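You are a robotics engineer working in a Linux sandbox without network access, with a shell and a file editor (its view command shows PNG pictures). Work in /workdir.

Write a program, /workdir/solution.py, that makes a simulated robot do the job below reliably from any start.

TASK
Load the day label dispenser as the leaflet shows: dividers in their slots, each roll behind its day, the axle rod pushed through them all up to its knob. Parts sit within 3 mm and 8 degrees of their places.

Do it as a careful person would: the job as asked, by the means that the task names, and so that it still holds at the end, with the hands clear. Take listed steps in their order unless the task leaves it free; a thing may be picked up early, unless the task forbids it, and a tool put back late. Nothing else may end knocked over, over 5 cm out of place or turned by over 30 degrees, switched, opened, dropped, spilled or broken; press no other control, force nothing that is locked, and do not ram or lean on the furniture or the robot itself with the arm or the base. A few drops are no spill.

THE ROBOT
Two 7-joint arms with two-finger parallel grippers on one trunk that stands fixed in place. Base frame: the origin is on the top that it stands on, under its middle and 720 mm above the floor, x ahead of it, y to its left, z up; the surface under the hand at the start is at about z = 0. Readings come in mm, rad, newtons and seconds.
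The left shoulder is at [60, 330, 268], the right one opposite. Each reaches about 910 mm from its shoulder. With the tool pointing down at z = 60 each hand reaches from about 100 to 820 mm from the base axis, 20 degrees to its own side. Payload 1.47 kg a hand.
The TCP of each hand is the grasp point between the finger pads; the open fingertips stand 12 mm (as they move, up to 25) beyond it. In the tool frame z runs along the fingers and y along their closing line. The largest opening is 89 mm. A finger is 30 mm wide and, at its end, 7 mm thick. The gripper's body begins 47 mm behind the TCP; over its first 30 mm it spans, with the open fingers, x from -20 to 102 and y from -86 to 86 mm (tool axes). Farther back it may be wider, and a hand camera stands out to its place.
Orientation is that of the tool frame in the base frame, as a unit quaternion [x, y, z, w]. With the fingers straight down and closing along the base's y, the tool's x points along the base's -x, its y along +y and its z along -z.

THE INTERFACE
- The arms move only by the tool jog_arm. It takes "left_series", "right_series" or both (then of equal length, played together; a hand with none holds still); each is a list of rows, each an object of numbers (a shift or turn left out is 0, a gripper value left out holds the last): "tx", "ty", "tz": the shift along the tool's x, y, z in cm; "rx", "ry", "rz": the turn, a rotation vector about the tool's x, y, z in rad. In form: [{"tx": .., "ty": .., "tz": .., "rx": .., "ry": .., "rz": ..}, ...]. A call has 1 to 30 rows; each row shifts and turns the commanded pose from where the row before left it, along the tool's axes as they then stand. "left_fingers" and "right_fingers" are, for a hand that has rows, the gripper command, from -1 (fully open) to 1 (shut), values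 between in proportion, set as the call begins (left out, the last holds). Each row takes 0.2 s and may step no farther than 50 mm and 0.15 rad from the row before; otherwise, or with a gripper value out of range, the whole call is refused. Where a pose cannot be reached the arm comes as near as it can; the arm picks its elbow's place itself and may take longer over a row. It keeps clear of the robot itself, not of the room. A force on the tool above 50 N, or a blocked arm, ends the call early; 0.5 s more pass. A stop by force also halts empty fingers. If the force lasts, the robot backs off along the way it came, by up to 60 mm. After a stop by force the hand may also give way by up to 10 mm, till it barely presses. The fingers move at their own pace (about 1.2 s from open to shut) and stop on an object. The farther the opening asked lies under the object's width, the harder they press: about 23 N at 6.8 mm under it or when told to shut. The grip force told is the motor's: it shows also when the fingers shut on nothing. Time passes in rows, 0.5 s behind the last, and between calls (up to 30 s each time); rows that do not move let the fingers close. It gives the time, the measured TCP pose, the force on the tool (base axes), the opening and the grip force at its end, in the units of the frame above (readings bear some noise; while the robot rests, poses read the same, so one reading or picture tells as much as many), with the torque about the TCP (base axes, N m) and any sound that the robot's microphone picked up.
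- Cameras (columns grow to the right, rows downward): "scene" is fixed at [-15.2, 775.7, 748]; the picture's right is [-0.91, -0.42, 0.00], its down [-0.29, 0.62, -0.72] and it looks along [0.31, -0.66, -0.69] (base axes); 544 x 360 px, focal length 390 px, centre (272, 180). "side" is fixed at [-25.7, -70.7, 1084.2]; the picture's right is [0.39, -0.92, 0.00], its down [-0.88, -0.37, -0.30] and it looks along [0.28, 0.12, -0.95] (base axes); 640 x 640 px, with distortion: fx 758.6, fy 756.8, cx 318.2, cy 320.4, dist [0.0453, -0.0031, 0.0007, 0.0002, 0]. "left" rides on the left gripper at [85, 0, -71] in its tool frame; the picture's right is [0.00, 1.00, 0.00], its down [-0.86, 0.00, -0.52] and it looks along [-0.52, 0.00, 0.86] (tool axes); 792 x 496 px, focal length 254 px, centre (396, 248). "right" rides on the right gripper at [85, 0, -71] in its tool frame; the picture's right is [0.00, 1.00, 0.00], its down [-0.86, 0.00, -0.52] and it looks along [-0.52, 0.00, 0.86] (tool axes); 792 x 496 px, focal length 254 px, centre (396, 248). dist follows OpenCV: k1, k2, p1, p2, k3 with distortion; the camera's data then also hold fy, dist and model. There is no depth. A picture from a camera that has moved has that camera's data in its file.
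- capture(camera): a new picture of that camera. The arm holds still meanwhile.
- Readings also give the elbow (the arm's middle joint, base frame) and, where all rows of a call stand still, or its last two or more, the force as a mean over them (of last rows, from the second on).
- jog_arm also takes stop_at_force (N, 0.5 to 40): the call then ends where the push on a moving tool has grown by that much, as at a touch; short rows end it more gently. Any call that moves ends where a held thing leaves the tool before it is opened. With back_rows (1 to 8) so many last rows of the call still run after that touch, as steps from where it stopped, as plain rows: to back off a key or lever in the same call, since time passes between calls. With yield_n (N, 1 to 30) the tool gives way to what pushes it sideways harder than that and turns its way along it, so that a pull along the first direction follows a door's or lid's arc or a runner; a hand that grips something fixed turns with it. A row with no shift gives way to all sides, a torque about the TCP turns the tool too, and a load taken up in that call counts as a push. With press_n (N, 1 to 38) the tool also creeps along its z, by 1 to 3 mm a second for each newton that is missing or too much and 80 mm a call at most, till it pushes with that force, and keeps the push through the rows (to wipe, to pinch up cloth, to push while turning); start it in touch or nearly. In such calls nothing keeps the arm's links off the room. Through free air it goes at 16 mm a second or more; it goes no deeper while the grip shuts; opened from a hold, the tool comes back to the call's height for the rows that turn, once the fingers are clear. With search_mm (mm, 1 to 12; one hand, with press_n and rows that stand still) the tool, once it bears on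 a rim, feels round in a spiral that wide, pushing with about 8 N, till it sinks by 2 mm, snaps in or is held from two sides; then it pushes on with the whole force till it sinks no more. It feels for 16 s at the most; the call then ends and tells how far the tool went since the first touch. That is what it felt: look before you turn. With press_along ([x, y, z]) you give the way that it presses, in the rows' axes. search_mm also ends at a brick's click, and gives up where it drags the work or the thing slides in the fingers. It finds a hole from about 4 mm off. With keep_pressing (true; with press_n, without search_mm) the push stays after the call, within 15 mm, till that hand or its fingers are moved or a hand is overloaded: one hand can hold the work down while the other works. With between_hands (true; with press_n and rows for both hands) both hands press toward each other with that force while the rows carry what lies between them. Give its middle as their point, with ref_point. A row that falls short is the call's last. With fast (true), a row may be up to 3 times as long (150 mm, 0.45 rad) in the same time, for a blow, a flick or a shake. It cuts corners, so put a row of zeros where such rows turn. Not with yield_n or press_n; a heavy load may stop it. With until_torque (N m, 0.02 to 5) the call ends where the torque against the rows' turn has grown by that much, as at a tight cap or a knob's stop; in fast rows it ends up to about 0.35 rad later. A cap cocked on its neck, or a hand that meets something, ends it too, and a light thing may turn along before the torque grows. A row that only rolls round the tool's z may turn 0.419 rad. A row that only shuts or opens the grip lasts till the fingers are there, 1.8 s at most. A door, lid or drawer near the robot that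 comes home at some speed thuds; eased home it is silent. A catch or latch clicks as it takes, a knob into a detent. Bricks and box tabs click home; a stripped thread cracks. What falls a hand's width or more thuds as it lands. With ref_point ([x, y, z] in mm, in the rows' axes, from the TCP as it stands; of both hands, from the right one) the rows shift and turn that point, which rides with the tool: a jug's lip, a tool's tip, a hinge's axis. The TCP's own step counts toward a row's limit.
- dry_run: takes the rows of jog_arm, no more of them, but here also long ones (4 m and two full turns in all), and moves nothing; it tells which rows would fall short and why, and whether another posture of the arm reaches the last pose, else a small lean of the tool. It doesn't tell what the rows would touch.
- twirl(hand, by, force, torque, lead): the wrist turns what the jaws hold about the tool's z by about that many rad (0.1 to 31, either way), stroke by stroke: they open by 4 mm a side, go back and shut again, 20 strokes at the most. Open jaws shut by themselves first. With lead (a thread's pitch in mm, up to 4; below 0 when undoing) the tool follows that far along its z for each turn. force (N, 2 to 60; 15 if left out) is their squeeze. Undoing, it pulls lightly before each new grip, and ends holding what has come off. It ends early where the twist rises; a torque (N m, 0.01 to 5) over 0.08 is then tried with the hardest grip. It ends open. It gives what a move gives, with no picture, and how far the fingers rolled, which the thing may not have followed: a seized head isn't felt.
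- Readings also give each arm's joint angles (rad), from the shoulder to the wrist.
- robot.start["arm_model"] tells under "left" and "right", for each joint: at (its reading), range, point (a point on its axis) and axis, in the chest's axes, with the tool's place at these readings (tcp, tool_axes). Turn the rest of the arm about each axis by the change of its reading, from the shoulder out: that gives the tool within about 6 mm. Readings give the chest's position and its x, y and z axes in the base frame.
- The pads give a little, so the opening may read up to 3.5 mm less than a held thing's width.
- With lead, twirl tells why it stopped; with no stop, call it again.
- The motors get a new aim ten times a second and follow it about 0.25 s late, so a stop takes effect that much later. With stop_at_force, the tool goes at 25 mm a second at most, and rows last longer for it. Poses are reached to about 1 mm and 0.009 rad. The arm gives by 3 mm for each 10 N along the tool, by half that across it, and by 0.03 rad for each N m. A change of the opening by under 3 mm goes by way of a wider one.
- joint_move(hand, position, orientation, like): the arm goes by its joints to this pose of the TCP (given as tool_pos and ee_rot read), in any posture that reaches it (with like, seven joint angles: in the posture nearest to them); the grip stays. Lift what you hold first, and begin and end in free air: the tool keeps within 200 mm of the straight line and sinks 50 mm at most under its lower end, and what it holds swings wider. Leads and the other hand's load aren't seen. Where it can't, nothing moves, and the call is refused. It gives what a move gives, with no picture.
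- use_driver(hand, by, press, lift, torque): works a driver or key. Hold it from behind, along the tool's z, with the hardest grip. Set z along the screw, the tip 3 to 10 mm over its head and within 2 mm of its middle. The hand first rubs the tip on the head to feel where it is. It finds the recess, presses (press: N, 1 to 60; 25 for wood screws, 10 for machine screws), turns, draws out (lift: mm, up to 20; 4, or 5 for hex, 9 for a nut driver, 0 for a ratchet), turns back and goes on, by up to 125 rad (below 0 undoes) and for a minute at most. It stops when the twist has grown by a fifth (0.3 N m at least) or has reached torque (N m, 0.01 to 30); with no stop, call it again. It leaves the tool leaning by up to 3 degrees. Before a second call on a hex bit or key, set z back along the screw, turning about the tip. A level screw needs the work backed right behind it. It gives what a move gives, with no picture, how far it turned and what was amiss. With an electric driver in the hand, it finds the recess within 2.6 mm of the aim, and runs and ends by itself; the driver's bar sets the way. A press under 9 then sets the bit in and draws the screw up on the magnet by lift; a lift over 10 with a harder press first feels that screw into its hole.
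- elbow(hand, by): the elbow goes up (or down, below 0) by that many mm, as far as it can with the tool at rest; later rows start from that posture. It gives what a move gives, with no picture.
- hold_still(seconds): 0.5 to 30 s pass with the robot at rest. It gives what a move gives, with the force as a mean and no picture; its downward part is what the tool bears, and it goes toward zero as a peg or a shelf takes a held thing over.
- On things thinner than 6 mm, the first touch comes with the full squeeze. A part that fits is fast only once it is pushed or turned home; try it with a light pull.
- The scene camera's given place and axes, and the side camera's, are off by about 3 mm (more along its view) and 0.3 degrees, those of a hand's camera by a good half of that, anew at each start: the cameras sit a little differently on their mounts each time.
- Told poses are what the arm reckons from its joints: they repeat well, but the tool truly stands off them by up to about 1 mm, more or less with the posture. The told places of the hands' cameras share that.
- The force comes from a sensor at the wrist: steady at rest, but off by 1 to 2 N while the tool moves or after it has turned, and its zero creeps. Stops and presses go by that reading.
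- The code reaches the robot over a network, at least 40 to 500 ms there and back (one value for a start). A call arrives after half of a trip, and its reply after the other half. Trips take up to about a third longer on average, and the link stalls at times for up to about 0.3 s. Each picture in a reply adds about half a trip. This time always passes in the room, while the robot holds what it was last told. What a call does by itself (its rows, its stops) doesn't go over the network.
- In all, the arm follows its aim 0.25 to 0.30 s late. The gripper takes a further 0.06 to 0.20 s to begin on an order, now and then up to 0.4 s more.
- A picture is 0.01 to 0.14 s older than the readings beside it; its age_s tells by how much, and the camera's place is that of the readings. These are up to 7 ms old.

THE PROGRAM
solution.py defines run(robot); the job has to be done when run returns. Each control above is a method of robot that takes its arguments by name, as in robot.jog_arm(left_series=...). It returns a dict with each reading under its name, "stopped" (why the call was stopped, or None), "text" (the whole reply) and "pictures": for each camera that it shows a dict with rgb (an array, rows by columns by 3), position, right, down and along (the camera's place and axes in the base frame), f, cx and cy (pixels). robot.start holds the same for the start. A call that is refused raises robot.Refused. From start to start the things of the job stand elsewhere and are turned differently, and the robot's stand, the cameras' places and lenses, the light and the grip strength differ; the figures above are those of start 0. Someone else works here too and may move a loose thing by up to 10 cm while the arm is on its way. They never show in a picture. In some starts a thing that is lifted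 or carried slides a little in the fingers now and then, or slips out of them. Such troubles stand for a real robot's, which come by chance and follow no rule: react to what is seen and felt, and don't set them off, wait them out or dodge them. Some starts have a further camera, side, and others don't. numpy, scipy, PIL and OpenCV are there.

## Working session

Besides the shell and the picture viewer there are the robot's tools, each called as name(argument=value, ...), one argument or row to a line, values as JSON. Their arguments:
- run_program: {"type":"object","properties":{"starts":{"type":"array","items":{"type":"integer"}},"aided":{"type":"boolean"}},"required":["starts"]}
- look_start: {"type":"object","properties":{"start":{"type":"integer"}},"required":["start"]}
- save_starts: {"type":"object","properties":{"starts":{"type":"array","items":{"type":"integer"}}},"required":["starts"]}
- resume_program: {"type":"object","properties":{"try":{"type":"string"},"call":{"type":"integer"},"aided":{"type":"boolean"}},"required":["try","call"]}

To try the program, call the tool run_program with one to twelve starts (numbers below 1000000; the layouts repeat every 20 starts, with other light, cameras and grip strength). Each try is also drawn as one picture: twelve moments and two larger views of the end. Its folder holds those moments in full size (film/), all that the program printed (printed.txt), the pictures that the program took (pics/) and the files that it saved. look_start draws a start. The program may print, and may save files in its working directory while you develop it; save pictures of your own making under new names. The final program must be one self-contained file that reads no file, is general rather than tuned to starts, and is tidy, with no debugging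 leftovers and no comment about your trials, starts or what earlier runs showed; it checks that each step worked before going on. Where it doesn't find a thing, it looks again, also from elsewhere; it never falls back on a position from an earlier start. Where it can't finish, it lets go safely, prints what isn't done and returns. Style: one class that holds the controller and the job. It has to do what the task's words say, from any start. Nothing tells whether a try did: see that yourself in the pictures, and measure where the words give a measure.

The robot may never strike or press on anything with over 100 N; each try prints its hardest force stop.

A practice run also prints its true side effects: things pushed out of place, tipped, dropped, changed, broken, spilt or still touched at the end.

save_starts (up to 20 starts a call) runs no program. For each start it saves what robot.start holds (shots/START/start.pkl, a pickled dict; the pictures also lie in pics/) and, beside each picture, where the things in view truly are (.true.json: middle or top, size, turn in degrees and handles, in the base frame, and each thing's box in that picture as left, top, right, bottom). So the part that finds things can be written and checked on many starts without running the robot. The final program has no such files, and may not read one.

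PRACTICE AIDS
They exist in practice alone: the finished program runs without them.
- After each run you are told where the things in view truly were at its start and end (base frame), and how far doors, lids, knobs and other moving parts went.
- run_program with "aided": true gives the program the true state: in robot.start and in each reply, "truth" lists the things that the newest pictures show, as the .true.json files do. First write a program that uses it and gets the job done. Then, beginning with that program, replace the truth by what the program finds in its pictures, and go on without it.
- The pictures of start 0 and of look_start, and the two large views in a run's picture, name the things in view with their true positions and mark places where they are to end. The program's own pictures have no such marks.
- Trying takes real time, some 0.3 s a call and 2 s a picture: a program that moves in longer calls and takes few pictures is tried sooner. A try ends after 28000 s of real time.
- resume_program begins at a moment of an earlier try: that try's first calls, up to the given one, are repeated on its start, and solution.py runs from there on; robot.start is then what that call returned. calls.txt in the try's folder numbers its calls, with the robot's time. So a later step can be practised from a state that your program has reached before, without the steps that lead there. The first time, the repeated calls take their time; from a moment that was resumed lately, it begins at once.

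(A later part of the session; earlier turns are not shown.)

```bash
cd /workdir; cat src/4job.py
```

```text
    # Finding the things

    def look(self, hand):
        picture = self.call("capture", camera=hand)["pictures"][hand]
        return self.view_of(hand, picture, self.opening(hand))

    def reachable(self, hand, goals):
        """The first of the poses that the hand reaches with room to spare."""
        for goal in goals:
            inward = np.array(self.robot.start["arm_model"][hand]["point"][0][:2]) - goal[:2, 3]
            if self.posture(hand, shift(*inward * 12 / np.linalg.norm(inward)) @ goal) is not None:
                return goal
        raise Setback(f"the {hand} hand does not reach {np.round(goal[:3, 3])}")

    def look_from(self, hand, point, heading=0.0):
        self.travel(hand, self.reachable(hand, [tool(point, heading, lean) for lean in (-15, -5, 5, 15, 25)]))
        return self.look(hand)

    def look_at(self, hand, x, y, distance, heading=0.0):
        """A picture, as straight from above as the arm allows, with this place on the table well clear of the fingers."""
        stand = shift(0.31 * distance - 85, 0, 71 - 0.95 * distance)
        self.travel(hand, self.reachable(hand, [tool((x, y, 20), heading, lean) @ stand for lean in (-15, -5, 5, 15, 25)]))
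        if self.opening(hand) < OPEN - 5:
            self.grip(hand, OPEN)
        return self.look(hand)

    def travel(self, hand, goal):
        """Takes the hand to a pose above the things, after the other hand has made room."""
        other = "left" if hand == "right" else "right"
        if abs(goal[1, 3] - self.aim[other][1, 3]) < 260:
            self.park(other)
        if self.aim[hand][2, 3] < 130:
            self.glide(hand, shift(z=140 - self.aim[hand][2, 3]) @ self.aim[hand])
        self.swing(hand, goal)

    def park(self, hand):
        goal = tool((230, 520 if hand == "left" else -500, 260))
        if gap(goal, self.aim[hand]) > 5:
            if self.aim[hand][2, 3] < 130:
                self.glide(hand, shift(z=170 - self.aim[hand][2, 3]) @ self.aim[hand])
            self.swing(hand, goal)

    def slot(self, index):
        return self.dispenser @ shift((index - 2.5) * PITCH, 0, AXLE)

    def bay(self, day):
        return self.dispenser @ shift((day - 3) * PITCH, 0, AXLE)

    def contents(self, dispenser=None):
        """What has been loaded so far, as (shape, pose)."""
        dispenser = self.dispenser if dispenser is None else dispenser
        return ([(DIVIDER, dispenser @ pose) for pose in self.dividers.values()]
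                + [(ROLL, dispenser @ pose) for pose in self.rolls.values()])

    def label_match(self, view, pose):
        """Above zero where the day labels show their colours, below zero where they should and do not."""
        patch = np.array([(x, y, 20) for x in np.linspace(-14, 14, 12) for y in np.linspace(-47.5, -40, 5)])
        score = 0.0
        for day in (0, 1, 2, 4, 5):
            colour = self.colour(view, pose, patch + (day - 3) * PITCH * X, [(DISPENSER, pose), *self.contents(pose)])
            if colour is not None:
                expected = DAY_COLOURS[day] - DAY_COLOURS[day].mean()
                score += np.clip((colour - colour.mean()) @ expected / (expected @ expected) * 6 - 1, -1, 1) / 5
        return score

    def spot_dispenser(self, views, region, yaws):
        """Searches the pictures for the dispenser. Gives its pose, or None."""
        fits = []
        for view in views:
            for guess in self.scan(view, DISPENSER, np.eye(4), region, yaws, 5, 12):
                for pose in (guess.pose, guess.pose @ spin(Z, 180)):
                    fit = self.fit([view], DISPENSER, pose, (4, 4, 3, 0, 0, 3), self.contents(pose))
                    fit.merit = fit.share + 0.2 * np.mean([self.label_match(each, fit.pose) for each in views])
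                    if fit.count > 120:
                        fits.append(fit)
        best = max(fits, key=lambda fit: fit.merit, default=None)
        return shift(z=-best.pose[2, 3]) @ best.pose if best and best.share > 0.45 else None

    def find_dispenser(self, hand):
        """Looks for the dispenser all over the work area, from several places if need be."""
        for point in ((260, 90, 240), (300, -40, 240), (300, 220, 240), (200, 90, 280)):
            view = self.look_from(hand, point)
            pose = self.spot_dispenser([view], (110, 430, -120, 300), np.arange(0, 180, 3.0))
            if pose is not None:
                self.dispenser = pose
                return
        raise Setback("the dispenser was not found")

    def follow_dispenser(self, view, held=()):
        """Refines the dispenser's pose. False if it is not where it was."""
        level = shift(z=-self.dispenser[2, 3]) @ self.dispenser
        fits = [self.fit([view], DISPENSER, pose, (3, 3, 0.7, 0, 0, 2), [*self.contents(pose), *held])
                for pose in (level, level @ shift(PITCH), level @ shift(-PITCH))]
        if fits[0].share < 0.45 or fits[0].share < max(fit.share for fit in fits) - 0.03:
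            return False
        self.dispenser = fits[0].pose
        return True

    def calibrate(self, hand):
        """Corrects the mount of a hand's camera from three views of the dispenser."""
        for _ in range(3):
            x, y = self.dispenser[:2, 3]
            views = [self.look_from(hand, (x, y, z), heading) for heading, z in ((-60, 150), (0, 200), (60, 150))]
            fits = [self.fit([view], DISPENSER, self.dispenser, (4, 4, 3, 0, 0, 2), reach=7) for view in views]
            if min(fit.share for fit in fits) > 0.45:
                pose = shift(z=-fits[1].pose[2, 3]) @ fits[1].pose
                if sum(self.label_match(view, pose) - self.label_match(view, pose @ spin(Z, 180)) for view in views) < 0:
                    pose = pose @ spin(Z, 180)
                fit = self.fit(views, DISPENSER, pose, (4, 4, 0, 0, 0, 3), reach=7, calibrate=True)
                if fit.share > 0.5:
                    self.dispenser = fit.pose
                    return
                self.mount[hand] = np.eye(4)
            self.find_dispenser(hand)
        raise Setback("the dispenser was not seen clearly")

    def find_rack(self):
        for point in ((290, -210, 230), (300, -330, 250), (300, -90, 250)):
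            view = self.look_from("right", point)
            guesses = self.scan(view, RACK, np.eye(4), (90, 400, -430, 0), np.arange(-180, 0, 3.0), 6, 8)
            best = max((self.fit([view], RACK, guess.pose, (4, 4, 1, 0, 0, 3)) for guess in guesses), key=lambda fit: fit.hits)
            if best.share > 0.5 and best.count > 80:
                self.rack = best.pose
                return view
        raise Setback("the divider rack was not found")

    def spot_roll(self, view, day, rest, region, yaws, step, count=1):
        """The likeliest places of a day's roll, by its edges, its colour and its white borders."""
        lines = cv2.morphologyEx(view.image.min(2), cv2.MORPH_TOPHAT, np.ones((7, 7)))
        lines = cv2.blur(cv2.dilate(np.clip(lines / 40 - 0.4, 0, 1), np.ones((2, 2))), (3, 3)) * view.free
        paint = cv2.blur(np.exp(-(self.colour_gap(view, view.image, day) / 0.3) ** 2), (3, 3)) * view.free
        paints = [(ROLL_BAND, 1.3 * paint), (ROLL_SURROUND, -0.4 * paint), (ROLL.edges[ROLL.edges[:, 9] > 0], 0.6 * lines)]
        return self.scan(view, ROLL, rest, region, yaws, step, count, paints)

    def refine_roll(self, view, day, pose, margin=12):
        """Looks for a day's roll close to where it is thought to stand."""
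        x, y, z = pose[:3, 3]
        region = (x - margin, x + margin, y - margin, y + margin)
        place = self.spot_roll(view, day, shift(z=z), region, yaw_of(pose) + np.arange(-12, 13, 3.0), 1.5)[0]
        place.pose = max((self.fit([view], ROLL, place.pose @ shift(0, y), (1.5, 2, 0.1, 0, 0, 3), reach=3)
                          for y in np.arange(-8, 9, 2.0)), key=lambda fit: fit.share).pose
        return place

    def day_of(self, view, pose, others=()):
        """The day whose colour a roll at this pose shows, or None."""
        colour = self.colour(view, pose, ROLL_BAND, [(ROLL, pose), *others])
        if colour is None:
            return None
        gaps = [self.colour_gap(view, colour, day) for day in range(7)]
        return int(np.argmin(gaps))

    def in_dispenser(self, pose):
        x, y, _ = at(inverse(self.dispenser), pose[:3, 3])
        return abs(x) < WALL + 5 and abs(y) < 50

    def find_rolls(self):
        """Finds the rolls that wait in the cradle and tells their days by colour."""
        wanted = [day for day in range(7) if day not in self.rolls]
        found = []
        for x, y in ((275, 390), (275, 490), (275, 290)):
            view = self.look_at("left", x, y, 250)
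            for day in wanted:
                places = self.spot_roll(view, day, shift(z=35), (110, 450, 120, 660), np.arange(-180, 0, 10.0), 4, 4)
                found += [(day, place) for place in places
                          if not self.in_dispenser(place.pose) and self.day_of(view, place.pose) == day]
            self.waiting = {}
            for day, place in sorted(found, key=lambda pair: 0.25 * (pair[0] in (3, 6)) - pair[1].score):
                if day not in self.waiting and place.score > 1.0 and all(
                        gap(place.pose, pose) > 42 for pose in self.waiting.values()):
                    self.waiting[day] = place.pose
            self.note("rolls", [(day, self.true_error(DAYS[day].lower(), pose)) for day, pose in self.waiting.items()])
            if len(self.waiting) == len(wanted):
                return

    # The job

    def survey(self):
        for hand, side in (("right", -1), ("left", 1)):
            x, y, _ = self.aim[hand][:3, 3]
            raised = shift(z=max(0, 350 - self.aim[hand][2, 3])) @ self.aim[hand]
            self.glide(hand, raised, shift(min(x, 330) - x, side * max(side * y, 200) - y) @ raised)
        self.find_dispenser("right")
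        self.calibrate("right")
        self.find_rack()
        self.calibrate("left")
        self.find_rolls()

    def square_up(self):
        """Slides the dispenser between cradle and rack, with its Sunday end toward the rod."""
        rack_edge = at(self.rack, [(-150, -55, 0), (-150, 135, 0)])[:, 1].max()
        cradle_edge = min((pose[1, 3] - 30 for pose in self.waiting.values()), default=rack_edge + 320)
        goal = shift(240, (rack_edge + cradle_edge) / 2) @ spin(Z, -90)
        for _ in range(5):
            turn = wrap(yaw_of(goal) - yaw_of(self.dispenser))
            if gap(goal, self.dispenser) < 25 and abs(turn) < 8:
                return
            hold = tool((0, 0, 41), 0 if abs(wrap(yaw_of(self.dispenser) + turn / 2 - 60)) < 90 else 180)
            self.travel("right", shift(z=110) @ self.dispenser @ hold)
            self.grip("right", OPEN)
            if not self.follow_dispenser(self.look("right")):
                self.find_dispenser("right")
                continue
            start = self.dispenser @ hold
            self.glide("right", shift(z=50) @ start)
            if not self.glide("right", start, step=8, stop_at_force=8) and 68 < self.grip("right", 0) < 78:
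                turn = wrap(yaw_of(goal) - yaw_of(self.dispenser))
                there = shift(*(goal - self.dispenser)[:2, 3], 6.5) @ self.dispenser
                self.glide("right", shift(z=6.5) @ start, there @ hold, step=10)
                self.glide("right", there @ spin(Z, turn / 2) @ hold, there @ spin(Z, turn) @ hold, turn=0.06)
                self.glide("right", shift(z=-6.5) @ self.aim["right"], step=3)
                self.dispenser = self.aim["right"] @ inverse(hold)
            self.grip("right", OPEN)
            self.glide("right", shift(z=110) @ self.aim["right"])
            if not self.follow_dispenser(self.look("right")):
                self.find_dispenser("right")
        raise Setback("the dispenser could not be turned toward the rod")

    def see_divider(self, view, index):
        """The best fit of a divider that stands in this slot, upright or leaning."""
        foot = self.slot(index) @ shift(z=-27)
        others = [(DISPENSER, self.dispenser)] + [thing for thing in self.contents() if gap(thing[1], self.slot(index)) > 8]
        fits = [self.fit([view], DIVIDER, foot @ spin(Y, lean) @ shift(z=27), (0.5, 0.5, 1, 0, 1, 0.3), others, reach=3)
                for lean in (0, -2, 2, -4, 4, -6, 6)]
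        best = max(fits, key=lambda fit: fit.share)
        best.lean = np.degrees(np.arcsin((inverse(self.dispenser) @ best.pose)[0, 2]))
        return best

    def fetch_divider(self, place):
        """Takes the divider from a place in the rack. Gives its pose in the hand, or None."""
        hold = tool((0, -4, 0), 90, 20) @ shift(z=-28)
        for _ in range(3):
            seat = shift((place - 2.5) * 40, 0, 35)
            self.travel("right", self.rack @ shift(-35, 0, 72) @ seat @ hold)
            view = self.look("right")
            rack = self.fit([view], RACK, self.rack, (3, 3, 0.7, 0, 0, 2))
            fit = max((self.fit([view], DIVIDER, rack.pose @ seat @ shift(z=-27) @ spin(Y, lean) @ shift(z=27),
                                (1, 1, 0.5, 0, 1, 0.5), [(RACK, rack.pose)], reach=4) for lean in (-2, 0, 2)),
                      key=lambda fit: fit.share)
            self.note("rack", rack.share, rack.count, fit.share, M(inverse(rack.pose @ seat) @ fit.pose))
            if fit.share < 0.45:
                self.find_rack()
                continue
            self.rack = rack.pose
            grasp = shift(*(fit.pose - self.rack @ seat)[:3, 3]) @ self.rack @ seat @ hold
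            self.glide("right", shift(z=50) @ grasp, opening=20)
            if not self.glide("right", grasp, step=8, stop_at_force=8) and 1.5 < self.grip("right", 0) < 5:
                self.glide("right", shift(z=20) @ grasp, step=10)
                self.glide("right", shift(z=92) @ grasp)
                return inverse(hold)
            self.grip("right", 20)
            self.glide("right", shift(z=72) @ grasp)
        return None

    def watch_slot(self, index):
        """Puts the left hand where its camera faces a divider that hangs over the slot."""
        self.swing("left", self.reachable("left", [self.slot(index) @ tool((-130, y, z), 180, 22)
                                                   for y, z in ((0, 105), (25, 115), (45, 130), (60, 150))]))
        self.grip("left", OPEN)

    def see_held_divider(self, held):
        """The pose of the divider in the right hand as the left camera sees it."""
        view, hand = self.look("left"), self.pose("right")
        others = [(finger_shape(3), hand), (DISPENSER, self.dispenser), *self.contents()]
        plane = hand @ held @ spin(Y, 90)
        guesses = self.scan(view, DIVIDER, spin(Y, -90), (-12, 20, -14, 14), np.arange(-24, 25, 3.0), 2, 6, (), plane, others)
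        fits = [self.fit([view], DIVIDER, pose, (0.3, 2, 2, 3, 0, 0), others, reach=3)
                for pose in [hand @ held] + [guess.pose for guess in guesses]]
        best = max(fits, key=lambda fit: fit.hits)
        change = inverse(hand @ held) @ best.pose
        self.note("held", best.share, best.count, M(change), self.true_error("divider", best.pose))
        change[0, 3] = 0
        return held @ change if best.share > 0.35 else held

    def set_divider(self, index):
        held = self.fetch_divider(index)
        self.watch_slot(index)
        if held is None:
            raise Setback("a divider could not be taken from the rack")
        self.glide("right", shift(z=80) @ self.slot(index) @ inverse(held))
        for x, y in ((0, 0), (0, 0), (0, 1.5), (0, -1.5), (1.2, 0), (-1.2, 0), (0, 3.5), (0, -3.5)):
            self.glide("right", shift(z=60) @ self.slot(index) @ inverse(held))
            if self.opening("right") < 1.5:
                self.lost("right")
            if not self.follow_dispenser(self.look("right"), [(DIVIDER, self.pose("right") @ held)]):
                self.lost("right")
            held = self.see_held_divider(held)
            seat = self.slot(index) @ shift(x, y) @ inverse(held)
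            self.glide("right", shift(z=40) @ seat, shift(z=24) @ seat)
            self.glide("right", shift(z=-1.5) @ seat, step=2, stop_at_force=5)
            self.note("seat", (x, y), (self.pose("right") - seat)[:3, 3], self.state["right_wrist_force"])
            if (self.pose("right") - seat)[2, 3] < 3:
                break
            self.glide("right", shift(z=30) @ self.aim["right"], step=10)
        else:
            raise Setback(f"divider {index + 1} does not go into its slot")
        self.glide("right", shift(z=1.5) @ self.aim["right"])
        self.grip("right", 7)
        self.glide("right", shift(z=35) @ self.aim["right"], step=8)
        self.glide("right", shift(z=72) @ seat, opening=20)
        view = self.look("right")
        self.follow_dispenser(view)
        fit = self.see_divider(view, index)
        self.note("divider", index, fit.share, fit.lean, M(inverse(self.slot(index)) @ fit.pose)[:3], self.true_error("divider", self.slot(index) @ shift(z=2.5)))
        self.dividers[index] = inverse(self.dispenser) @ self.slot(index)

    def above(self, hand, pose, distance, leans=(0, 5, 10, 15, 20, 25)):
        """A reachable tool pose at that distance from a part, with the fingers closing along its axis."""
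        return self.reachable(hand, [pose @ tool((0, 0, 0), 90, lean) @ shift(z=-distance) for lean in leans])

    def spread_bay(self, day):
        """Stands up the dividers of a bay, if they lean into it."""
        self.travel("left", shift(z=50) @ self.above("left", self.bay(day), 50))
        for _ in range(3):
            view = self.look("left")
            if not self.follow_dispenser(view):
                self.lost("left")
            fits = {index: self.see_divider(view, index) for index in (day - 1, day) if index in self.dividers}
            self.note("bay", day, [(fit.share, fit.lean) for fit in fits.values()], [self.true_error("divider", self.slot(i)) for i in fits])
            if all(fit.lean * (day - index - 0.5) < 0.8 for index, fit in fits.items()):
                return
            between = self.above("left", self.bay(day), 49)
            self.grip("left", 0)
            self.glide("left", shift(z=15) @ between)
            if not self.glide("left", between, step=4, stop_at_force=4):
                self.grip("left", 16.5)
            self.glide("left", shift(z=50) @ between)

    def fetch_roll(self, day):
        for _ in range(3):
            if day not in self.waiting:
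                self.find_rolls()
                continue
            self.travel("left", shift(z=60) @ self.above("left", self.waiting[day] @ shift(45), 41))
            view = self.look("left")
            fit = self.refine_roll(view, day, self.waiting[day])
            self.note("roll", day, fit.score, self.day_of(view, fit.pose), self.true_error(DAYS[day].lower(), fit.pose))
            if fit.score < 1.0:
                self.find_rolls()
                continue
            pose = shift(*fit.pose[:3, 3]) @ spin(Z, yaw_of(fit.pose))
            grasp = self.above("left", pose, 41)
            self.glide("left", shift(z=40) @ grasp, opening=42)
            if not self.glide("left", grasp, step=8, stop_at_force=8) and 21 < self.grip("left", 0) < 28:
                self.glide("left", shift(z=30) @ grasp, step=12)
                self.glide("left", shift(z=92) @ grasp)
                del self.waiting[day]
                return shift(z=41) @ inverse(tool((0, 0, 0), 90))
            self.grip("left", 42)
            self.glide("left", shift(z=70) @ grasp)
        raise Setback(f"the {DAYS[day]} roll could not be taken from the cradle")

    def set_roll(self, day):
        self.spread_bay(day)
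        held = self.fetch_roll(day)
        self.glide("left", shift(z=60) @ self.above("left", self.bay(day) @ shift(z=17.5), 41))
        if self.opening("left") < 20:
            self.lost("left")
        view = self.look("left")
        fit = self.fit([view], ROLL, self.pose("left") @ held, (1, 4, 4, 0, 1, 1), reach=7)
        self.note("in hand", fit.share, fit.count, M(inverse(self.pose("left") @ held) @ fit.pose))
        if not self.follow_dispenser(view, [(ROLL, fit.pose)]):
            self.lost("left")
        release = self.above("left", self.bay(day) @ shift(z=17.5), 41)
        self.glide("left", shift(z=48) @ release)
        self.glide("left", release, step=4, stop_at_force=4)
        self.note("lowered", M(inverse(release) @ self.pose("left"))[:3])
        self.grip("left", 30)
        self.glide("left", shift(z=45) @ release)
        view = self.look("left")
        self.follow_dispenser(view)
        fit = self.fit([view], ROLL, self.bay(day), (2, 1, 1, 0, 2, 2), [(DISPENSER, self.dispenser), *self.contents()])
        self.note("placed", day, fit.share, M(inverse(self.bay(day)) @ fit.pose), self.true_error("label roll", self.bay(day)))
        self.rolls[day] = inverse(self.dispenser) @ self.bay(day)

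    def axle(self, out):
        """The pose of the rod with its knob that far from the wall."""
        return self.dispenser @ shift(WALL + out, 0, AXLE)

    def fetch_rod(self):
        view = self.find_rack()
        rod = self.fit([view], ROD, self.rack @ shift(115, 94.3, 28), (4, 2, 0.5, 0, 0.3, 1), [(RACK, self.rack)]).pose
        hold = tool((-19, 0, 10), 180)
        self.travel("right", shift(z=100) @ rod @ hold)
        self.grip("right", 60)
        view = self.look("right")
        fit = self.fit([view], ROD, rod, (3, 2, 0.5, 0, 0.3, 0.5), [(RACK, self.rack)])
        self.note("rod", fit.share, M(inverse(rod) @ fit.pose), self.true_error("rod", fit.pose @ shift(-117)))
        grasp = shift(*fit.pose[:3, 3]) @ spin(Z, yaw_of(fit.pose)) @ hold
        self.glide("right", shift(z=40) @ grasp, opening=30)
        self.glide("right", grasp, step=8, stop_at_force=8)
        self.note("rod grip", self.grip("right", 0))
        self.glide("right", shift(z=20) @ grasp, step=8)
        self.glide("right", shift(z=50) @ grasp)
        return inverse(hold)

    def see_held_rod(self, held):
        """The pose of the rod in the right hand as the left camera sees it."""
        view, pose = self.look("left"), self.pose("right") @ held
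        self.note("follow", self.follow_dispenser(view))
        others = [(DISPENSER, self.dispenser), *self.contents()]
        fits = [self.fit([view], ROD, pose @ shift(-19) @ spin(Y, tilt) @ shift(19), (0.5, 0.2, 1, 0, 0.5, 0.1), others, reach=3)
                for tilt in np.arange(-9, 4, 0.75)]
        best = max(fits, key=lambda fit: fit.hits)
        self.note("held rod", best.share, best.count, M(inverse(pose) @ best.pose), self.true_error("rod", best.pose @ shift(-117)),
                  [fit.hits for fit in fits])
        return inverse(self.pose("right")) @ best.pose

    def set_rod(self):
        if not self.follow_dispenser(self.look_at("right", *self.dispenser[:2, 3], 230)):
            self.lost("right")
        held = self.fetch_rod()
        lean, clear = spin(X, -20), ROD_LENGTH + 15
        self.glide("right", shift(z=25) @ self.axle(clear) @ lean @ inverse(held), step=20)
        for y, z in ((0, 0), (0, 0), (0, 3), (0, -3), (3, 0), (-3, 0)):
            self.glide("right", self.axle(clear) @ lean @ inverse(held), step=20)
            if self.opening("right") < 5:
                self.lost("right")
            self.swing("left", self.dispenser @ tool((100, -25, 130), -90, 5))
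            self.grip("left", OPEN)
            for _ in range(3):
                seen = self.see_held_rod(held)
                change, held = gap(seen @ shift(-ROD_LENGTH), held @ shift(-ROD_LENGTH)), seen
                self.glide("right", self.axle(clear) @ shift(0, y, z) @ lean @ inverse(held), step=10, turn=0.03)
                if change < 1.5:
                    break
            stop = self.glide("right", self.axle(ROD_LENGTH - 20) @ shift(0, y, z) @ lean @ inverse(held), step=3, stop_at_force=4)
            self.note("rod in", stop, self.state["right_wrist_force"], self.true_error("rod", self.axle(ROD_LENGTH - 20) @ shift(-117)))
            if not stop:
                break
        else:
            raise Setback("the rod does not find the hole")
        self.look("left")
        self.park("left")
        for out in (190, 130, 80, 38):
            stop = self.glide("right", self.axle(out) @ lean @ inverse(held), step=4, stop_at_force=5)
            self.note("rod at", out, stop, self.state["right_wrist_force"], self.true_error("rod", self.axle(out) @ shift(-117)))
            if self.opening("right") < 5 or stop:
                self.lost("right")
        self.grip("right", 30)
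        self.glide("right", shift(z=50) @ self.aim["right"])
        push = tool((20 + 15, 0, 18), 180)
        self.glide("right", shift(z=50) @ self.axle(50) @ push, opening=0)
        self.look("right")
        self.glide("right", self.axle(50) @ push, step=8, stop_at_force=5)
        stop = self.glide("right", self.axle(-3) @ push, step=3, stop_at_force=4)
        self.note("pushed", stop, M(inverse(self.axle(0) @ push) @ self.pose("right"))[:3], self.true_error("rod", self.axle(0) @ shift(-117)))
        self.glide("right", self.axle(10) @ push, shift(z=90) @ self.axle(10) @ push, opening=OPEN)
        self.look("right")

    def work(self):
        self.survey()
        self.square_up()
        for index in range(6):
            self.set_divider(index)
        self.park("right")
        for day in range(7):
            self.set_roll(day)
        self.set_rod()
        self.look_at("right", *self.dispenser[:2, 3], 200)
```

```bash
cd /workdir; cat src/9dev.py; for f in tools/ed.py tools/off.py tools/xp.py tools/lg.py tools/mont.py; do echo "#### $f"; cat $f; done
```

```text
import json, sys, traceback
def M(T): return np.round([*T[:3,3],*np.degrees(Rotation.from_matrix(T[:3,:3]).as_rotvec())],1).tolist()
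def rnd(a):
    if isinstance(a,(float,np.floating)): return round(float(a),2)
    if isinstance(a,np.ndarray): return np.round(a,1).tolist()
    if isinstance(a,(list,tuple)): return [rnd(x) for x in a]
    return a[:90] if isinstance(a,str) else a
class Dev(DispenserLoader):
    def __init__(s,robot):
        s.log=[]; s.notes=[]; DispenserLoader.__init__(s,robot)
    def note(s,*a): s.notes.append(f"{len(s.log)} "+' '.join(str(rnd(x)) for x in a))
    def true_error(s,name,pose):
        T=[t for t in s.state.get('truth',[]) if name in t['name'] and 'rack' not in t['name']]
        if not T: return None
        t=min(T,key=lambda t:np.linalg.norm(np.subtract(t['centre'],pose[:3,3])))
        return np.round(at(inverse(pose),t['centre']),1).tolist(),t['tilt']
    def lost(s,hand):
        s.note('LOST',hand); s.look(hand); s.call('capture',camera='scene'); raise Setback('lost at call %d in %s'%(len(s.log),s.log[-3]['tag']))
    def find_rolls(s):
        DispenserLoader.find_rolls(s)
        for d in range(7):
            T=[t for t in s.state.get('truth',[]) if DAYS[d].lower() in t['name']]
            if T and d not in s.rolls and (d not in s.waiting or gap(s.waiting[d],shift(*T[0]['centre']))>12):
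                s.note('OVERRIDE',d); s.waiting[d]=shift(*T[0]['centre'])@spin(Z,-90)
    def call(s,name,**a):
        r=DispenserLoader.call(s,name,**a); f=sys._getframe(1); tag=[]
        while f and f.f_code.co_name!='work': tag.append(f'{f.f_code.co_name}:{f.f_lineno}'); f=f.f_back
        s.log.append(dict(n=len(s.log)+1,tag=' '.join(tag[::-1]),name=name,camera=a.get('camera'),t=s.state['t'],stopped=r.get('stopped'),
          extra={k:v for k,v in r.items() if not any(w in k for w in('left','right','chest','truth','pictures','text','stopped')) and k!='t'},
          truth=[(t['name'],t['centre'],t['yaw'],t['tilt']) for t in r.get('truth',[])],mount={h:m.tolist() for h,m in s.mount.items()},
          dispenser=None if s.dispenser is None else s.dispenser.tolist(),dividers=list(s.dividers),rolls=list(s.rolls),**{k:s.state[k] for k in s.state if k.startswith(('left_','right_'))}))
        return r
def run(robot):
    j=Dev(robot)
    try: j.work()
    except Setback as e: print('SETBACK',e)
    except Exception: print(traceback.format_exc()[-700:])
    finally: json.dump(j.log,open('log.json','w')); open('notes.txt','w').write('\n'.join(j.notes)+'\n')
#### tools/ed.py
def sub(f,*pairs):
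    s=open('/workdir/src/'+f).read()
    for a,b in zip(pairs[::2],pairs[1::2]):
        assert s.count(a)==1,(s.count(a),a); s=s.replace(a,b)
    open('/workdir/src/'+f,'w').write(s)
def func(f,name,new):
    import re
    s=open('/workdir/src/'+f).read(); m=re.search(r'^( *)def '+name+r'\(',s,re.M); ind=m.group(1)
    e=re.search(r'\n\n+(?= {0,%d}[^ \n])|\n*\Z'%len(ind),s[m.end():])
    s=s[:m.start()]+new.strip('\n')+s[m.end()+e.start():] if new else s[:m.start()]+s[m.end()+e.end():]
    open('/workdir/src/'+f,'w').write(s)
#### tools/off.py
import sys,json,time,pickle,glob,types; sys.path.insert(0,'/workdir/tools')
exec(''.join(open('/workdir/src/'+f).read() for f in('1geo.py','2ctl.py','3vis.py','4job.py','9dev.py')))
import viz
from viz import stack
def mk():
    return Dev(types.SimpleNamespace(start=pickle.load(open('/workdir/shots/0/start.pkl','rb'))))
def lv(s,p,w=88.8):
    return s.view_of('left' if 'left' in p else 'right',viz.load(p),w)
def run_views(s,run):
    L=json.load(open(run+'/log.json')); F=sorted((f for f in glob.glob(run+'/pics/*.png') if not f.split('/')[-1].startswith('000')),key=lambda f:int(f.split('/')[-1].split('_')[0]))
    return [(r['tag'],f,r,f[:-4].split('_')[-1]) for r,f in zip([r for r in L if r['name']=='capture'],F)]
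def restore(s,r,f):
    h=f[:-4].split('_')[-1]; s.state.update({k:v for k,v in r.items() if k.startswith(('left_','right_'))})
    s.state['truth']=[dict(name=t[0],centre=t[1],yaw=t[2],tilt=t[3]) for t in r['truth']]
    s.mount={k:np.array(m) for k,m in r['mount'].items()}; s.dispenser=None if r['dispenser'] is None else np.array(r['dispenser'])
    s.dividers={i:shift((i-2.5)*PITCH,0,AXLE) for i in r['dividers']}; s.rolls={i:shift((i-3)*PITCH,0,AXLE) for i in r['rolls']}
    return lv(s,f,r[h+'_grip_width'])
def ov(s,v,items,others=(),crop=None,k=2):
    im=cv2.resize(v.image[...,::-1].clip(0,255).astype(np.uint8),None,fx=k,fy=k,interpolation=cv2.INTER_CUBIC)
    for form,pose in items:
        e=s.outline(v,form,pose); e=e[s.in_sight(v,pose,e[:,:3],[(form,pose),*others])]
        if not len(e): continue
        n,o,f=s.match(v,pose,e,1.5)
        for u,g in zip(s.project(v,pose,e[:,:3]),f&(abs(o)<.7)):
            cv2.circle(im,(int(((u[0]+.5)*k-.5)*16),int(((u[1]+.5)*k-.5)*16)),20,(255,255,0) if g else (255,0,255),-1,cv2.LINE_AA,4)
    if crop: im=im[int(crop[1]*k):int(crop[3]*k),int(crop[0]*k):int(crop[2]*k)]
    return im
def P(T): return np.round([*T[:3,3],yaw_of(T)],1).tolist()
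#### tools/xp.py
# usage: xp.py RUN CALL body.py  -> solution.py that restores state at that call and runs body(j)
import sys,json,pickle
run,n,body=sys.argv[1],int(sys.argv[2]),sys.argv[3]
r=json.load(open(run+'/log.json'))[n-1]
src=''.join(open('/workdir/src/'+f).read() for f in('1geo.py','2ctl.py','3vis.py','4job.py','9dev.py'))
keep={k:r.get(k) for k in('mount','dispenser','dividers','rolls','rack','waiting','home')}
am=pickle.load(open('/workdir/shots/0/start.pkl','rb'))
src+='\nSAVED=%r\n'%keep+open(body).read()+'''
def run(robot):
    j=Dev(robot); j.mount={h:np.array(m) for h,m in SAVED['mount'].items()}; j.dispenser=np.array(SAVED['dispenser'])
    j.dividers={i:shift((i-2.5)*PITCH,0,AXLE) for i in SAVED['dividers']}; j.rolls={i:shift((i-3)*PITCH,0,AXLE) for i in SAVED['rolls']}
    if SAVED['rack']: j.rack=np.array(SAVED['rack'])
    if SAVED['home']: j.home=np.array(SAVED['home'])
    if SAVED['waiting']: j.waiting={int(d):np.array(p) for d,p in SAVED['waiting'].items()}
    try: work(j)
    except Setback as e: print('SETBACK',e)
    except Exception: print(traceback.format_exc()[-700:])
    finally: json.dump(j.log,open('log.json','w')); open('notes.txt','w').write('\\n'.join(j.notes)+'\\n')
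'''
open('/workdir/solution.py','w').write(src)
#### tools/lg.py
import json,sys,numpy as np
from scipy.spatial.transform import Rotation as Rot
L=json.load(open(sys.argv[1]+'/log.json')); a,b=int(sys.argv[2]),int(sys.argv[3]); h=sys.argv[4]; names=sys.argv[5:]
for r in L[a-1:b]:
    R=Rot.from_quat(r[h+'_ee_rot']).as_matrix()
    T=[t for t in r['truth'] if any(n in t[0] for n in names)]
    T=sorted(T,key=lambda t:np.linalg.norm(np.subtract(t[1],r[h+'_tool_pos'])))[:1]
    print(r['n'],r['tag'],r['name'][:5],r['t'],r[h+'_tool_pos'],round(np.degrees(np.arctan2(R[1,0],R[0,0])),1),'F',r[h+'_wrist_force'],r[h+'_torque'],r[h+'_grip_width'],(r['stopped'] or '')[:70],r['extra'] if set(r['extra'])-{'taken'} else '',[(t[1],t[2],t[3]) for t in T])
#### tools/mont.py
import sys,cv2,numpy as np
def mont(files,cols,w,out,labels=None):
    ims=[]
    for i,f in enumerate(files):
        im=cv2.imread(f) if isinstance(f,str) else f
        h=int(im.shape[0]*w/im.shape[1])
        im=cv2.resize(im,(w,h),interpolation=cv2.INTER_AREA if w<im.shape[1] else cv2.INTER_CUBIC)
        lab=labels[i] if labels else (f.split('/')[-1] if isinstance(f,str) else str(i))
        cv2.putText(im,lab,(3,14),0,0.5,(0,0,0),3);cv2.putText(im,lab,(3,14),0,0.5,(0,255,255),1)
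        ims.append(im)
    H=max(i.shape[0] for i in ims)
    rows=(len(ims)+cols-1)//cols
    M=np.zeros((rows*H,cols*w,3),np.uint8)
    for i,im in enumerate(ims):
        M[i//cols*H:i//cols*H+im.shape[0],i%cols*w:i%cols*w+w]=im
    cv2.imwrite(out,M)
if __name__=='__main__':
    mont(sys.argv[4:],int(sys.argv[2]),int(sys.argv[3]),sys.argv[1])
```

```bash
cd /workdir; python3 tools/lg.py runs/012_start50 225 262 left thursday | cut -c1-260; grep -E "^(2[1-6][0-9]) " runs/012_start50/notes.txt | cut -c1-260
```

```text
225 set_roll:835 spread_bay:806 glide:270 jog_a 340.1 [239.9, 95.3, 95.9] 0.3 F [-0.1, -0.1, -0.1] [0.02, -0.03, 0.0] 0.0   [([233.0, 468.0, 35.0], -4.0, 90)]
226 set_roll:835 spread_bay:807 grip:288 jog_a 341.7 [240.7, 94.5, 96.8] 0.3 F [-0.2, 0.0, 2.4] [0.05, 0.02, 0.0] 16.8   [([233.0, 468.0, 35.0], -4.0, 90)]
227 set_roll:835 spread_bay:808 glide:270 jog_a 342.9 [239.4, 95.7, 145.8] 0.3 F [0.2, -0.1, 0.0] [0.01, 0.02, -0.01] 16.8   [([233.0, 468.0, 35.0], -4.0, 90)]
228 set_roll:835 spread_bay:796 look:486 captu 342.9 [239.4, 95.7, 145.8] 0.3 F [0.2, -0.1, 0.0] [0.01, 0.02, -0.01] 16.8   [([233.0, 468.0, 35.0], -4.0, 90)]
229 set_roll:835 spread_bay:804 grip:288 jog_a 344.9 [240.1, 95.2, 145.9] 0.3 F [0.0, 0.0, 0.0] [0.0, 0.0, 0.0] 0.0   [([233.0, 468.0, 35.0], -4.0, 90)]
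230 set_roll:835 spread_bay:805 glide:270 jog_a 345.9 [240.4, 95.7, 110.5] 0.5 F [0.2, -0.2, 0.0] [0.02, 0.02, -0.01] 0.0   [([233.0, 468.0, 35.0], -4.0, 90)]
231 set_roll:835 spread_bay:806 glide:270 jog_a 347.4 [240.2, 94.8, 95.5] 0.5 F [0.0, 0.0, 0.1] [0.0, 0.0, 0.01] 0.0   [([233.0, 468.0, 35.0], -4.0, 90)]
232 set_roll:835 spread_bay:807 grip:288 jog_a 348.8 [240.5, 94.4, 96.8] 0.3 F [-0.5, 0.0, 2.5] [0.04, -0.01, 0.0] 16.8   [([233.0, 468.0, 35.0], -4.0, 90)]
233 set_roll:835 spread_bay:808 glide:270 jog_a 350.0 [241.0, 95.7, 145.1] 0.5 F [0.0, 0.1, 0.2] [-0.01, 0.0, 0.0] 16.8   [([233.0, 468.0, 35.0], -4.0, 90)]
234 set_roll:836 fetch_roll:815 travel:516 swing:248 joint 352.5 [240.8, 423.3, 134.8] -0.1 F [0.1, 0.3, 0.2] [-0.04, 0.01, 0.02] 16.8   [([233.0, 468.0, 35.0], -4.0, 90)]
235 set_roll:836 fetch_roll:816 look:486 captu 352.5 [240.8, 423.3, 134.8] -0.1 F [0.1, 0.3, 0.2] [-0.04, 0.01, 0.02] 16.8   [([233.0, 468.0, 35.0], -4.0, 90)]
236 set_roll:836 fetch_roll:824 glide:270 jog_a 354.5 [237.2, 467.5, 115.8] -4.2 F [0.1, -0.3, 0.1] [0.04, 0.01, 0.01] 42.0   [([233.0, 468.0, 35.0], -4.0, 90)]
237 set_roll:836 fetch_roll:825 glide:270 jog_a 356.9 [237.7, 468.1, 75.8] -4.1 F [-0.1, 0.0, 0.0] [-0.01, -0.02, 0.0] 42.0   [([233.0, 468.0, 35.0], -4.0, 90)]
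238 set_roll:836 fetch_roll:825 grip:288 jog_a 358.5 [237.7, 468.1, 75.9] -4.2 F [-0.1, 0.0, 0.2] [-0.01, -0.02, 0.0] 24.8   [([233.0, 468.0, 35.0], 0.0, 90)]
239 set_roll:836 fetch_roll:826 glide:270 jog_a 359.9 [237.3, 467.9, 105.9] -4.2 F [-0.5, 0.3, -0.4] [-0.05, -0.07, 0.0] 24.8   [([232.0, 468.0, 65.0], 0.0, 90)]
240 set_roll:836 fetch_roll:827 glide:270 jog_a 361.1 [236.8, 467.6, 167.6] -4.2 F [-0.5, 0.0, -0.2] [-0.01, -0.06, 0.0] 24.8   [([232.0, 468.0, 127.0], 0.0, 90)]
241 set_roll:837 glide:270 jog_a 364.4 [239.6, 94.5, 164.9] 0.2 F [-0.4, 0.2, -0.7] [-0.04, -0.06, 0.0] 24.8   [([238.0, 95.0, 124.0], 2.0, 90)]
242 set_roll:840 look:486 captu 364.4 [239.6, 94.5, 164.9] 0.2 F [-0.4, 0.2, -0.7] [-0.04, -0.06, 0.0] 24.8   [([238.0, 95.0, 124.0], 2.0, 90)]
243 set_roll:846 glide:270 jog_a 365.9 [240.2, 95.9, 154.2] 0.2 F [-0.3, 0.2, -0.7] [-0.03, -0.04, 0.0] 24.8   [([239.0, 96.0, 113.0], 2.0, 90)]
244 set_roll:847 glide:270 jog_a 367.5 [240.1, 95.2, 146.4] 0.3 F [-0.3, 0.1, 0.9] [0.03, 0.01, 0.0] 24.8 stopped in row 4 (left hand): the force on the tool changed by as much  [([239.0, 96.0, 105.0], 2.0, 90)]
245 set_roll:849 grip:288 jog_a 368.7 [240.1, 95.2, 146.3] 0.3 F [0.1, -0.1, 0.1] [0.01, 0.02, 0.0] 29.5   [([239.0, 97.0, 47.0], -179.0, 90)]
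246 set_roll:850 glide:270 jog_a 369.7 [240.2, 95.3, 150.7] 0.3 F [0.1, -0.3, 0.1] [0.03, 0.01, 0.0] 29.5   [([239.0, 97.0, 47.0], -179.0, 90)]
247 set_roll:851 look:486 captu 369.7 [240.2, 95.3, 150.7] 0.3 F [0.1, -0.3, 0.1] [0.03, 0.01, 0.0] 29.5   [([239.0, 97.0, 47.0], -179.0, 90)]
248 set_roll:835 spread_bay:794 travel:516 swing:248 joint 372.2 [240.6, 61.8, 147.0] 0.3 F [0.2, -0.1, -0.2] [-0.01, 0.02, 0.01] 29.5   [([239.0, 97.0, 47.0], -179.0, 90)]
249 set_roll:835 spread_bay:796 look:486 captu 372.2 [240.6, 61.8, 147.0] 0.3 F [0.2, -0.1, -0.2] [-0.01, 0.02, 0.01] 29.5   [([239.0, 97.0, 47.0], -179.0, 90)]
250 set_roll:835 spread_bay:804 grip:288 jog_a 374.1 [240.5, 61.9, 147.3] 0.3 F [0.1, 0.0, 0.0] [-0.01, 0.02, 0.0] 0.0   [([239.0, 97.0, 47.0], -179.0, 90)]
251 set_roll:835 spread_bay:805 glide:270 jog_a 375.3 [240.1, 61.6, 110.5] 0.3 F [-0.2, -0.1, 0.2] [0.01, -0.02, 0.01] 0.0   [([239.0, 97.0, 47.0], -179.0, 90)]
252 set_roll:835 spread_bay:806 glide:270 jog_a 376.9 [240.1, 61.4, 95.7] 0.3 F [0.2, 0.2, -0.1] [-0.01, 0.03, -0.02] 0.0   [([239.0, 97.0, 47.0], -179.0, 90)]
253 set_roll:835 spread_bay:807 grip:288 jog_a 378.3 [240.0, 61.2, 96.8] 0.3 F [-0.5, 0.4, 2.7] [-0.02, -0.02, -0.01] 16.8   [([239.0, 97.0, 47.0], -179.0, 90)]
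254 set_roll:835 spread_bay:808 glide:270 jog_a 379.5 [239.8, 61.8, 145.5] 0.3 F [0.1, 0.2, -0.3] [-0.02, 0.01, 0.0] 16.8   [([239.0, 97.0, 47.0], -179.0, 90)]
255 set_roll:835 spread_bay:796 look:486 captu 379.5 [239.8, 61.8, 145.5] 0.3 F [0.1, 0.2, -0.3] [-0.02, 0.01, 0.0] 16.8   [([239.0, 97.0, 47.0], -179.0, 90)]
256 set_roll:835 spread_bay:804 grip:288 jog_a 381.4 [240.0, 61.6, 145.4] 0.3 F [0.1, 0.2, 0.1] [-0.03, 0.02, 0.0] 0.0   [([239.0, 97.0, 47.0], -179.0, 90)]
257 set_roll:835 spread_bay:805 glide:270 jog_a 382.4 [240.0, 61.9, 111.2] 0.3 F [0.1, 0.4, 0.3] [-0.06, 0.02, 0.0] 0.0   [([239.0, 97.0, 47.0], -179.0, 90)]
258 set_roll:835 spread_bay:806 glide:270 jog_a 384.0 [240.2, 61.2, 95.7] 0.3 F [0.0, 0.3, 0.2] [-0.04, 0.01, -0.01] 0.0   [([239.0, 97.0, 47.0], -179.0, 90)]
259 set_roll:835 spread_bay:807 grip:288 jog_a 385.4 [240.6, 61.0, 96.9] 0.3 F [-0.2, 0.1, 2.8] [0.02, 0.02, -0.01] 16.8   [([239.0, 97.0, 47.0], -179.0, 90)]
260 set_roll:835 spread_bay:808 glide:270 jog_a 386.6 [239.8, 61.4, 145.1] 0.3 F [0.1, -0.2, -0.4] [0.04, 0.02, -0.01] 16.8   [([239.0, 97.0, 47.0], -179.0, 90)]
261 set_roll:835 spread_bay:796 look:486 captu 386.6 [239.8, 61.4, 145.1] 0.3 F [0.1, -0.2, -0.4] [0.04, 0.02, -0.01] 16.8   [([239.0, 97.0, 47.0], -179.0, 90)]
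262 set_roll:836 fetch_roll:815 travel:516 swing:248 joint 389.1 [330.3, 299.2, 135.7] 0.3 F [0.0, -0.2, -0.1] [0.02, 0.01, 0.0] 16.8   [([239.0, 97.0, 47.0], -179.0, 90)]
211 lowered [0.1, 0.2, -0.2]
214 placed 2 0.67 [-0.0, -0.4, 1.4, 0.0, -0.1, 0.3] [[0.0, -2.0, 0.0], 90]
216 bay 3 [[0.59, 5.73], [0.68, -0.35]] [[[2.1, -1.1, 2.0], 7], [[-0.7, -1.2, 3.0], 0]]
222 bay 3 [[0.69, 7.59], [0.71, 6.01]] [[[2.9, -1.1, 2.1], 8], [[2.1, -1.3, 2.1], 7]]
228 bay 3 [[0.5, 6.78], [0.82, 6.47]] [[[2.9, -1.2, 2.1], 8], [[2.1, -1.4, 2.1], 7]]
235 roll 3 1.64 3 [[0.3, -1.1, -0.0], 90]
242 in hand 0.7 54 [-0.2, 0.8, 0.8, 0.0, 0.0, 0.3]
244 lowered [-0.2, 0.3, -40.9]
247 placed 3 0.82 [-1.4, 1.0, 1.4, 0.0, -0.1, 0.3] [[-1.6, -1.2, -0.1], 90]
249 bay 4 [[0.68, 7.6], [0.78, 3.3]] [[[2.1, -1.1, 2.1], 8], [[1.3, -0.3, 3.1], 4]]
255 bay 4 [[0.71, 5.77], [0.84, 4.21]] [[[2.3, -1.2, 2.0], 8], [[1.5, -0.3, 2.0], 4]]
261 bay 4 [[0.8, -0.32], [0.74, 4.16]] [[[-0.8, -1.2, 3.0], 0], [[1.4, -0.4, 2.0], 4]]
263 roll 4 1.71 4 [[0.4, -0.9, -0.0], 90]
```

View /workdir/runs/012_start50/film.png

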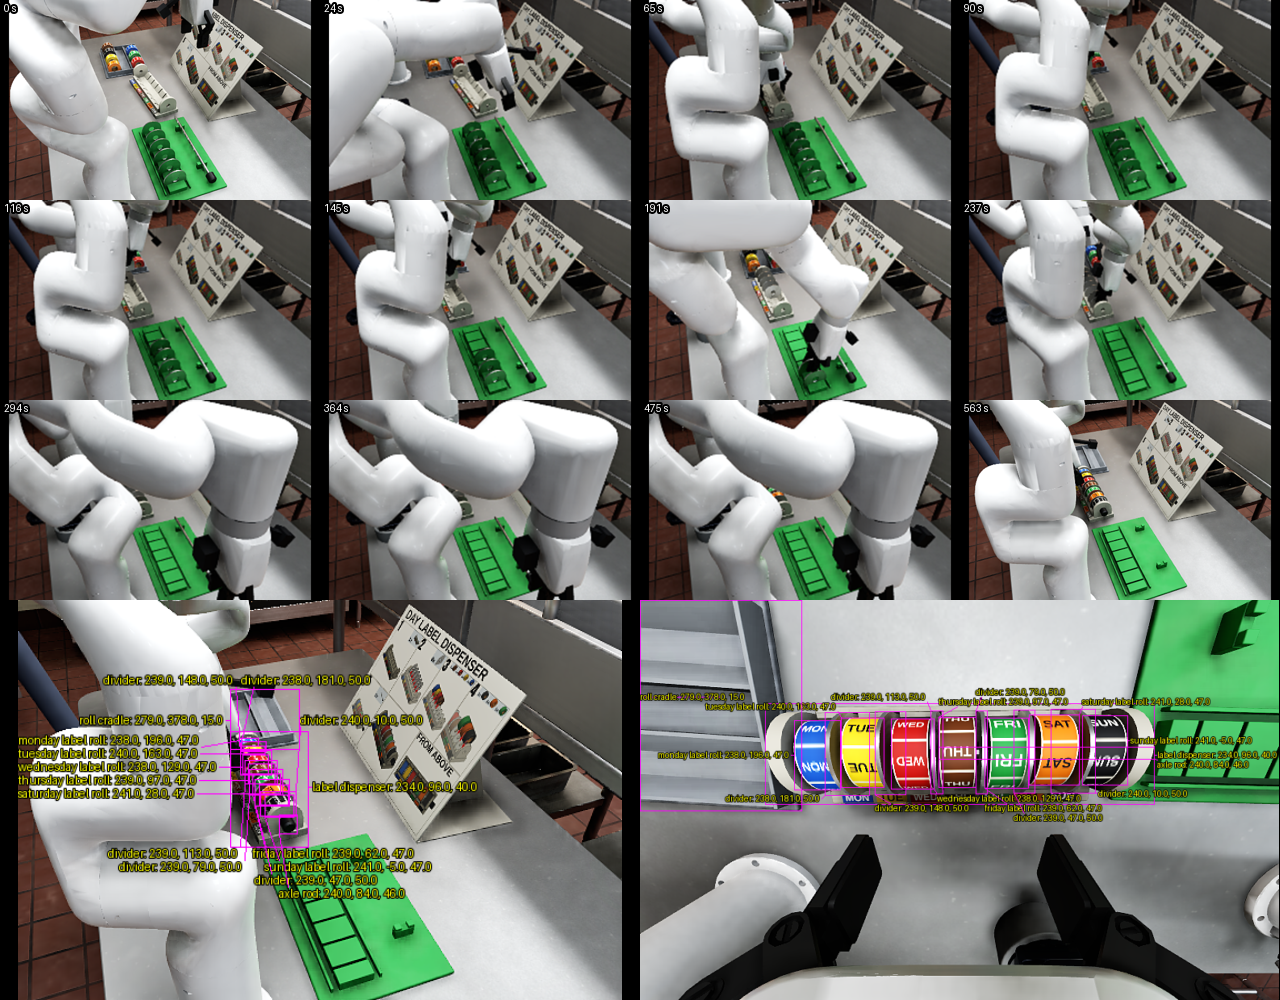

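```bash
cd /workdir; ls -t tmp | head -20; sed -n '/^SAVED/,$p' solution.py | cut -c1-220 | tail -n +2; cat tools/viz.py | head -50
```

```text
m.png
a.py
x1.py
o1
o0
e.py
cols.npy
t8.py
t7.py
t5.py
t6.py
e5.py
t4.py
t3.py
t2.py
3vis.bak
t1.py
r2.py
r1.py
a.png
def work(j):
    h='right'; held=inverse(tool((0,-4,0),90,20)@shift(z=-28)); S=j.slot(0)
    def tr():
        e,t=j.true_error('divider',S@shift(z=2.5)); return f'{e[0]:+.0f}/{t}'
    j.grip(h,7); j.look(h)
    def regrip():
        j.glide(h,shift(z=40)@S@inverse(held),opening=22); j.glide(h,S@inverse(held),step=10); j.grip(h,0)
    j.grip(h,0)
    for lift,op,wait in ((0,6,2),(0,6.5,0),(0.7,6,2)):
        out=[]
        for x in (-0.6,-0.3,0,0.3,0.6,-0.6,0,0.6):
            seat=S@shift(x)@inverse(held)
            j.glide(h,shift(z=8)@seat,step=4); j.glide(h,shift(z=-2.5)@seat,step=2,stop_at_force=5)
            if lift: j.glide(h,shift(z=lift)@j.aim[h])
            j.grip(h,op)
            if wait: j.call('hold_still',seconds=wait)
            a=tr(); j.glide(h,shift(z=36)@j.aim[h],step=6); b=tr()
            pinch=S@shift(x)@tool((0,0,0),90,20)@shift(z=-53.2)
            j.glide(h,shift(z=12)@pinch,opening=24); j.glide(h,pinch,step=4); w=j.grip(h,0); j.grip(h,op); c=tr()
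            if wait: j.call('hold_still',seconds=wait)
            c2=tr(); j.glide(h,shift(z=12)@pinch,step=2); d=tr()
            out.append(f'[{a} {b}|{c} {c2} {d}]'); regrip()
        print(lift,op,wait,*out)

def run(robot):
    j=Dev(robot); j.mount={h:np.array(m) for h,m in SAVED['mount'].items()}; j.dispenser=np.array(SAVED['dispenser'])
    j.dividers={i:shift((i-2.5)*PITCH,0,AXLE) for i in SAVED['dividers']}; j.rolls={i:shift((i-3)*PITCH,0,AXLE) for i in SAVED['rolls']}
    if SAVED['rack']: j.rack=np.array(SAVED['rack'])
    if SAVED['home']: j.home=np.array(SAVED['home'])
    if SAVED['waiting']: j.waiting={int(d):np.array(p) for d,p in SAVED['waiting'].items()}
    try: work(j)
    except Setback as e: print('SETBACK',e)
    except Exception: print(traceback.format_exc()[-700:])
    finally: json.dump(j.log,open('log.json','w')); open('notes.txt','w').write('\n'.join(j.notes)+'\n')
import cv2,json,numpy as np
def load(p):
    d=json.load(open(p.replace('.png','')+'.json'))
    for k in('position','right','down','along'): d[k]=np.array(d[k],float)
    d['bgr']=cv2.imread(p.replace('.png','')+'.png'); d['rgb']=d['bgr'][...,::-1].copy()
    return d
def proj(c,P):
    d=np.asarray(P,float)-c['position']
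    z=d@c['along']
    return np.stack([c['cx']+c['f']*(d@c['right'])/z-0.5,c['cy']+c['f']*(d@c['down'])/z-0.5],-1)
def ray(c,uv):
    uv=np.asarray(uv,float)
    return c['along']+((uv[...,0:1]+0.5-c['cx'])/c['f'])*c['right']+((uv[...,1:2]+0.5-c['cy'])/c['f'])*c['down']
def frame(x,y,yaw):
    a=np.radians(yaw); T=np.eye(4); T[:2,:2]=[[np.cos(a),-np.sin(a)],[np.sin(a),np.cos(a)]]; T[:2,3]=x,y
    return T
def local(c,T):
    d=dict(c); R=T[:3,:3]
    d['position']=R.T@(c['position']-T[:3,3])
    for k in('right','down','along'): d[k]=R.T@c[k]
    return d
def rect(c,axis,val,ur,vr,s=6,grid=10,o=None):
    u=np.arange(ur[0],ur[1],1/s); v=np.arange(vr[1],vr[0],-1/s)
    U,V=np.meshgrid(u,v); W=np.full_like(U,val)
    P={'z':(U,V,W),'x':(W,U,V),'y':(U,W,V)}[axis]
    uv=proj(c,np.stack(P,-1)).astype(np.float32)
    im=cv2.remap(c['bgr'],uv[...,0],uv[...,1],cv2.INTER_CUBIC)
    ov=im.copy()
    for g in np.arange(np.ceil(ur[0]/grid)*grid,ur[1],grid):
        x=int(round((g-ur[0])*s)); cv2.line(ov,(x,0),(x,im.shape[0]),(255,255,0),1); cv2.putText(im,str(int(g)),(x+2,12),0,0.38,(0,0,255),1); cv2.putText(ov,str(int(g)),(x+2,12),0,0.38,(0,0,255),1)
    for g in np.arange(np.ceil(vr[0]/grid)*grid,vr[1],grid):
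        y=int(round((vr[1]-g)*s)); cv2.line(ov,(0,y),(im.shape[1],y),(255,255,0),1); cv2.putText(im,str(int(g)),(2,y-2),0,0.38,(0,0,255),1); cv2.putText(ov,str(int(g)),(2,y-2),0,0.38,(0,0,255),1)
    return cv2.addWeighted(im,0.65,ov,0.35,0)
def tri(obs):
    A=np.zeros((3,3));b=np.zeros(3)
    for c,uv in obs:
        d=ray(c,uv); d/=np.linalg.norm(d); M=np.eye(3)-np.outer(d,d); A+=M; b+=M@c['position']
    P=np.linalg.solve(A,b)
    return P,[np.round(proj(c,P)-uv,1) for c,uv in obs]
def stack(rows):
    W=max(sum(i.shape[1] for i in r) for r in rows); out=[]
    for r in rows:
        H=max(i.shape[0] for i in r); M=np.zeros((H,W,3),np.uint8); x=0
        for i in r: M[:i.shape[0],x:x+i.shape[1]]=i; x+=i.shape[1]
        out.append(M)
    return np.vstack(out)
```

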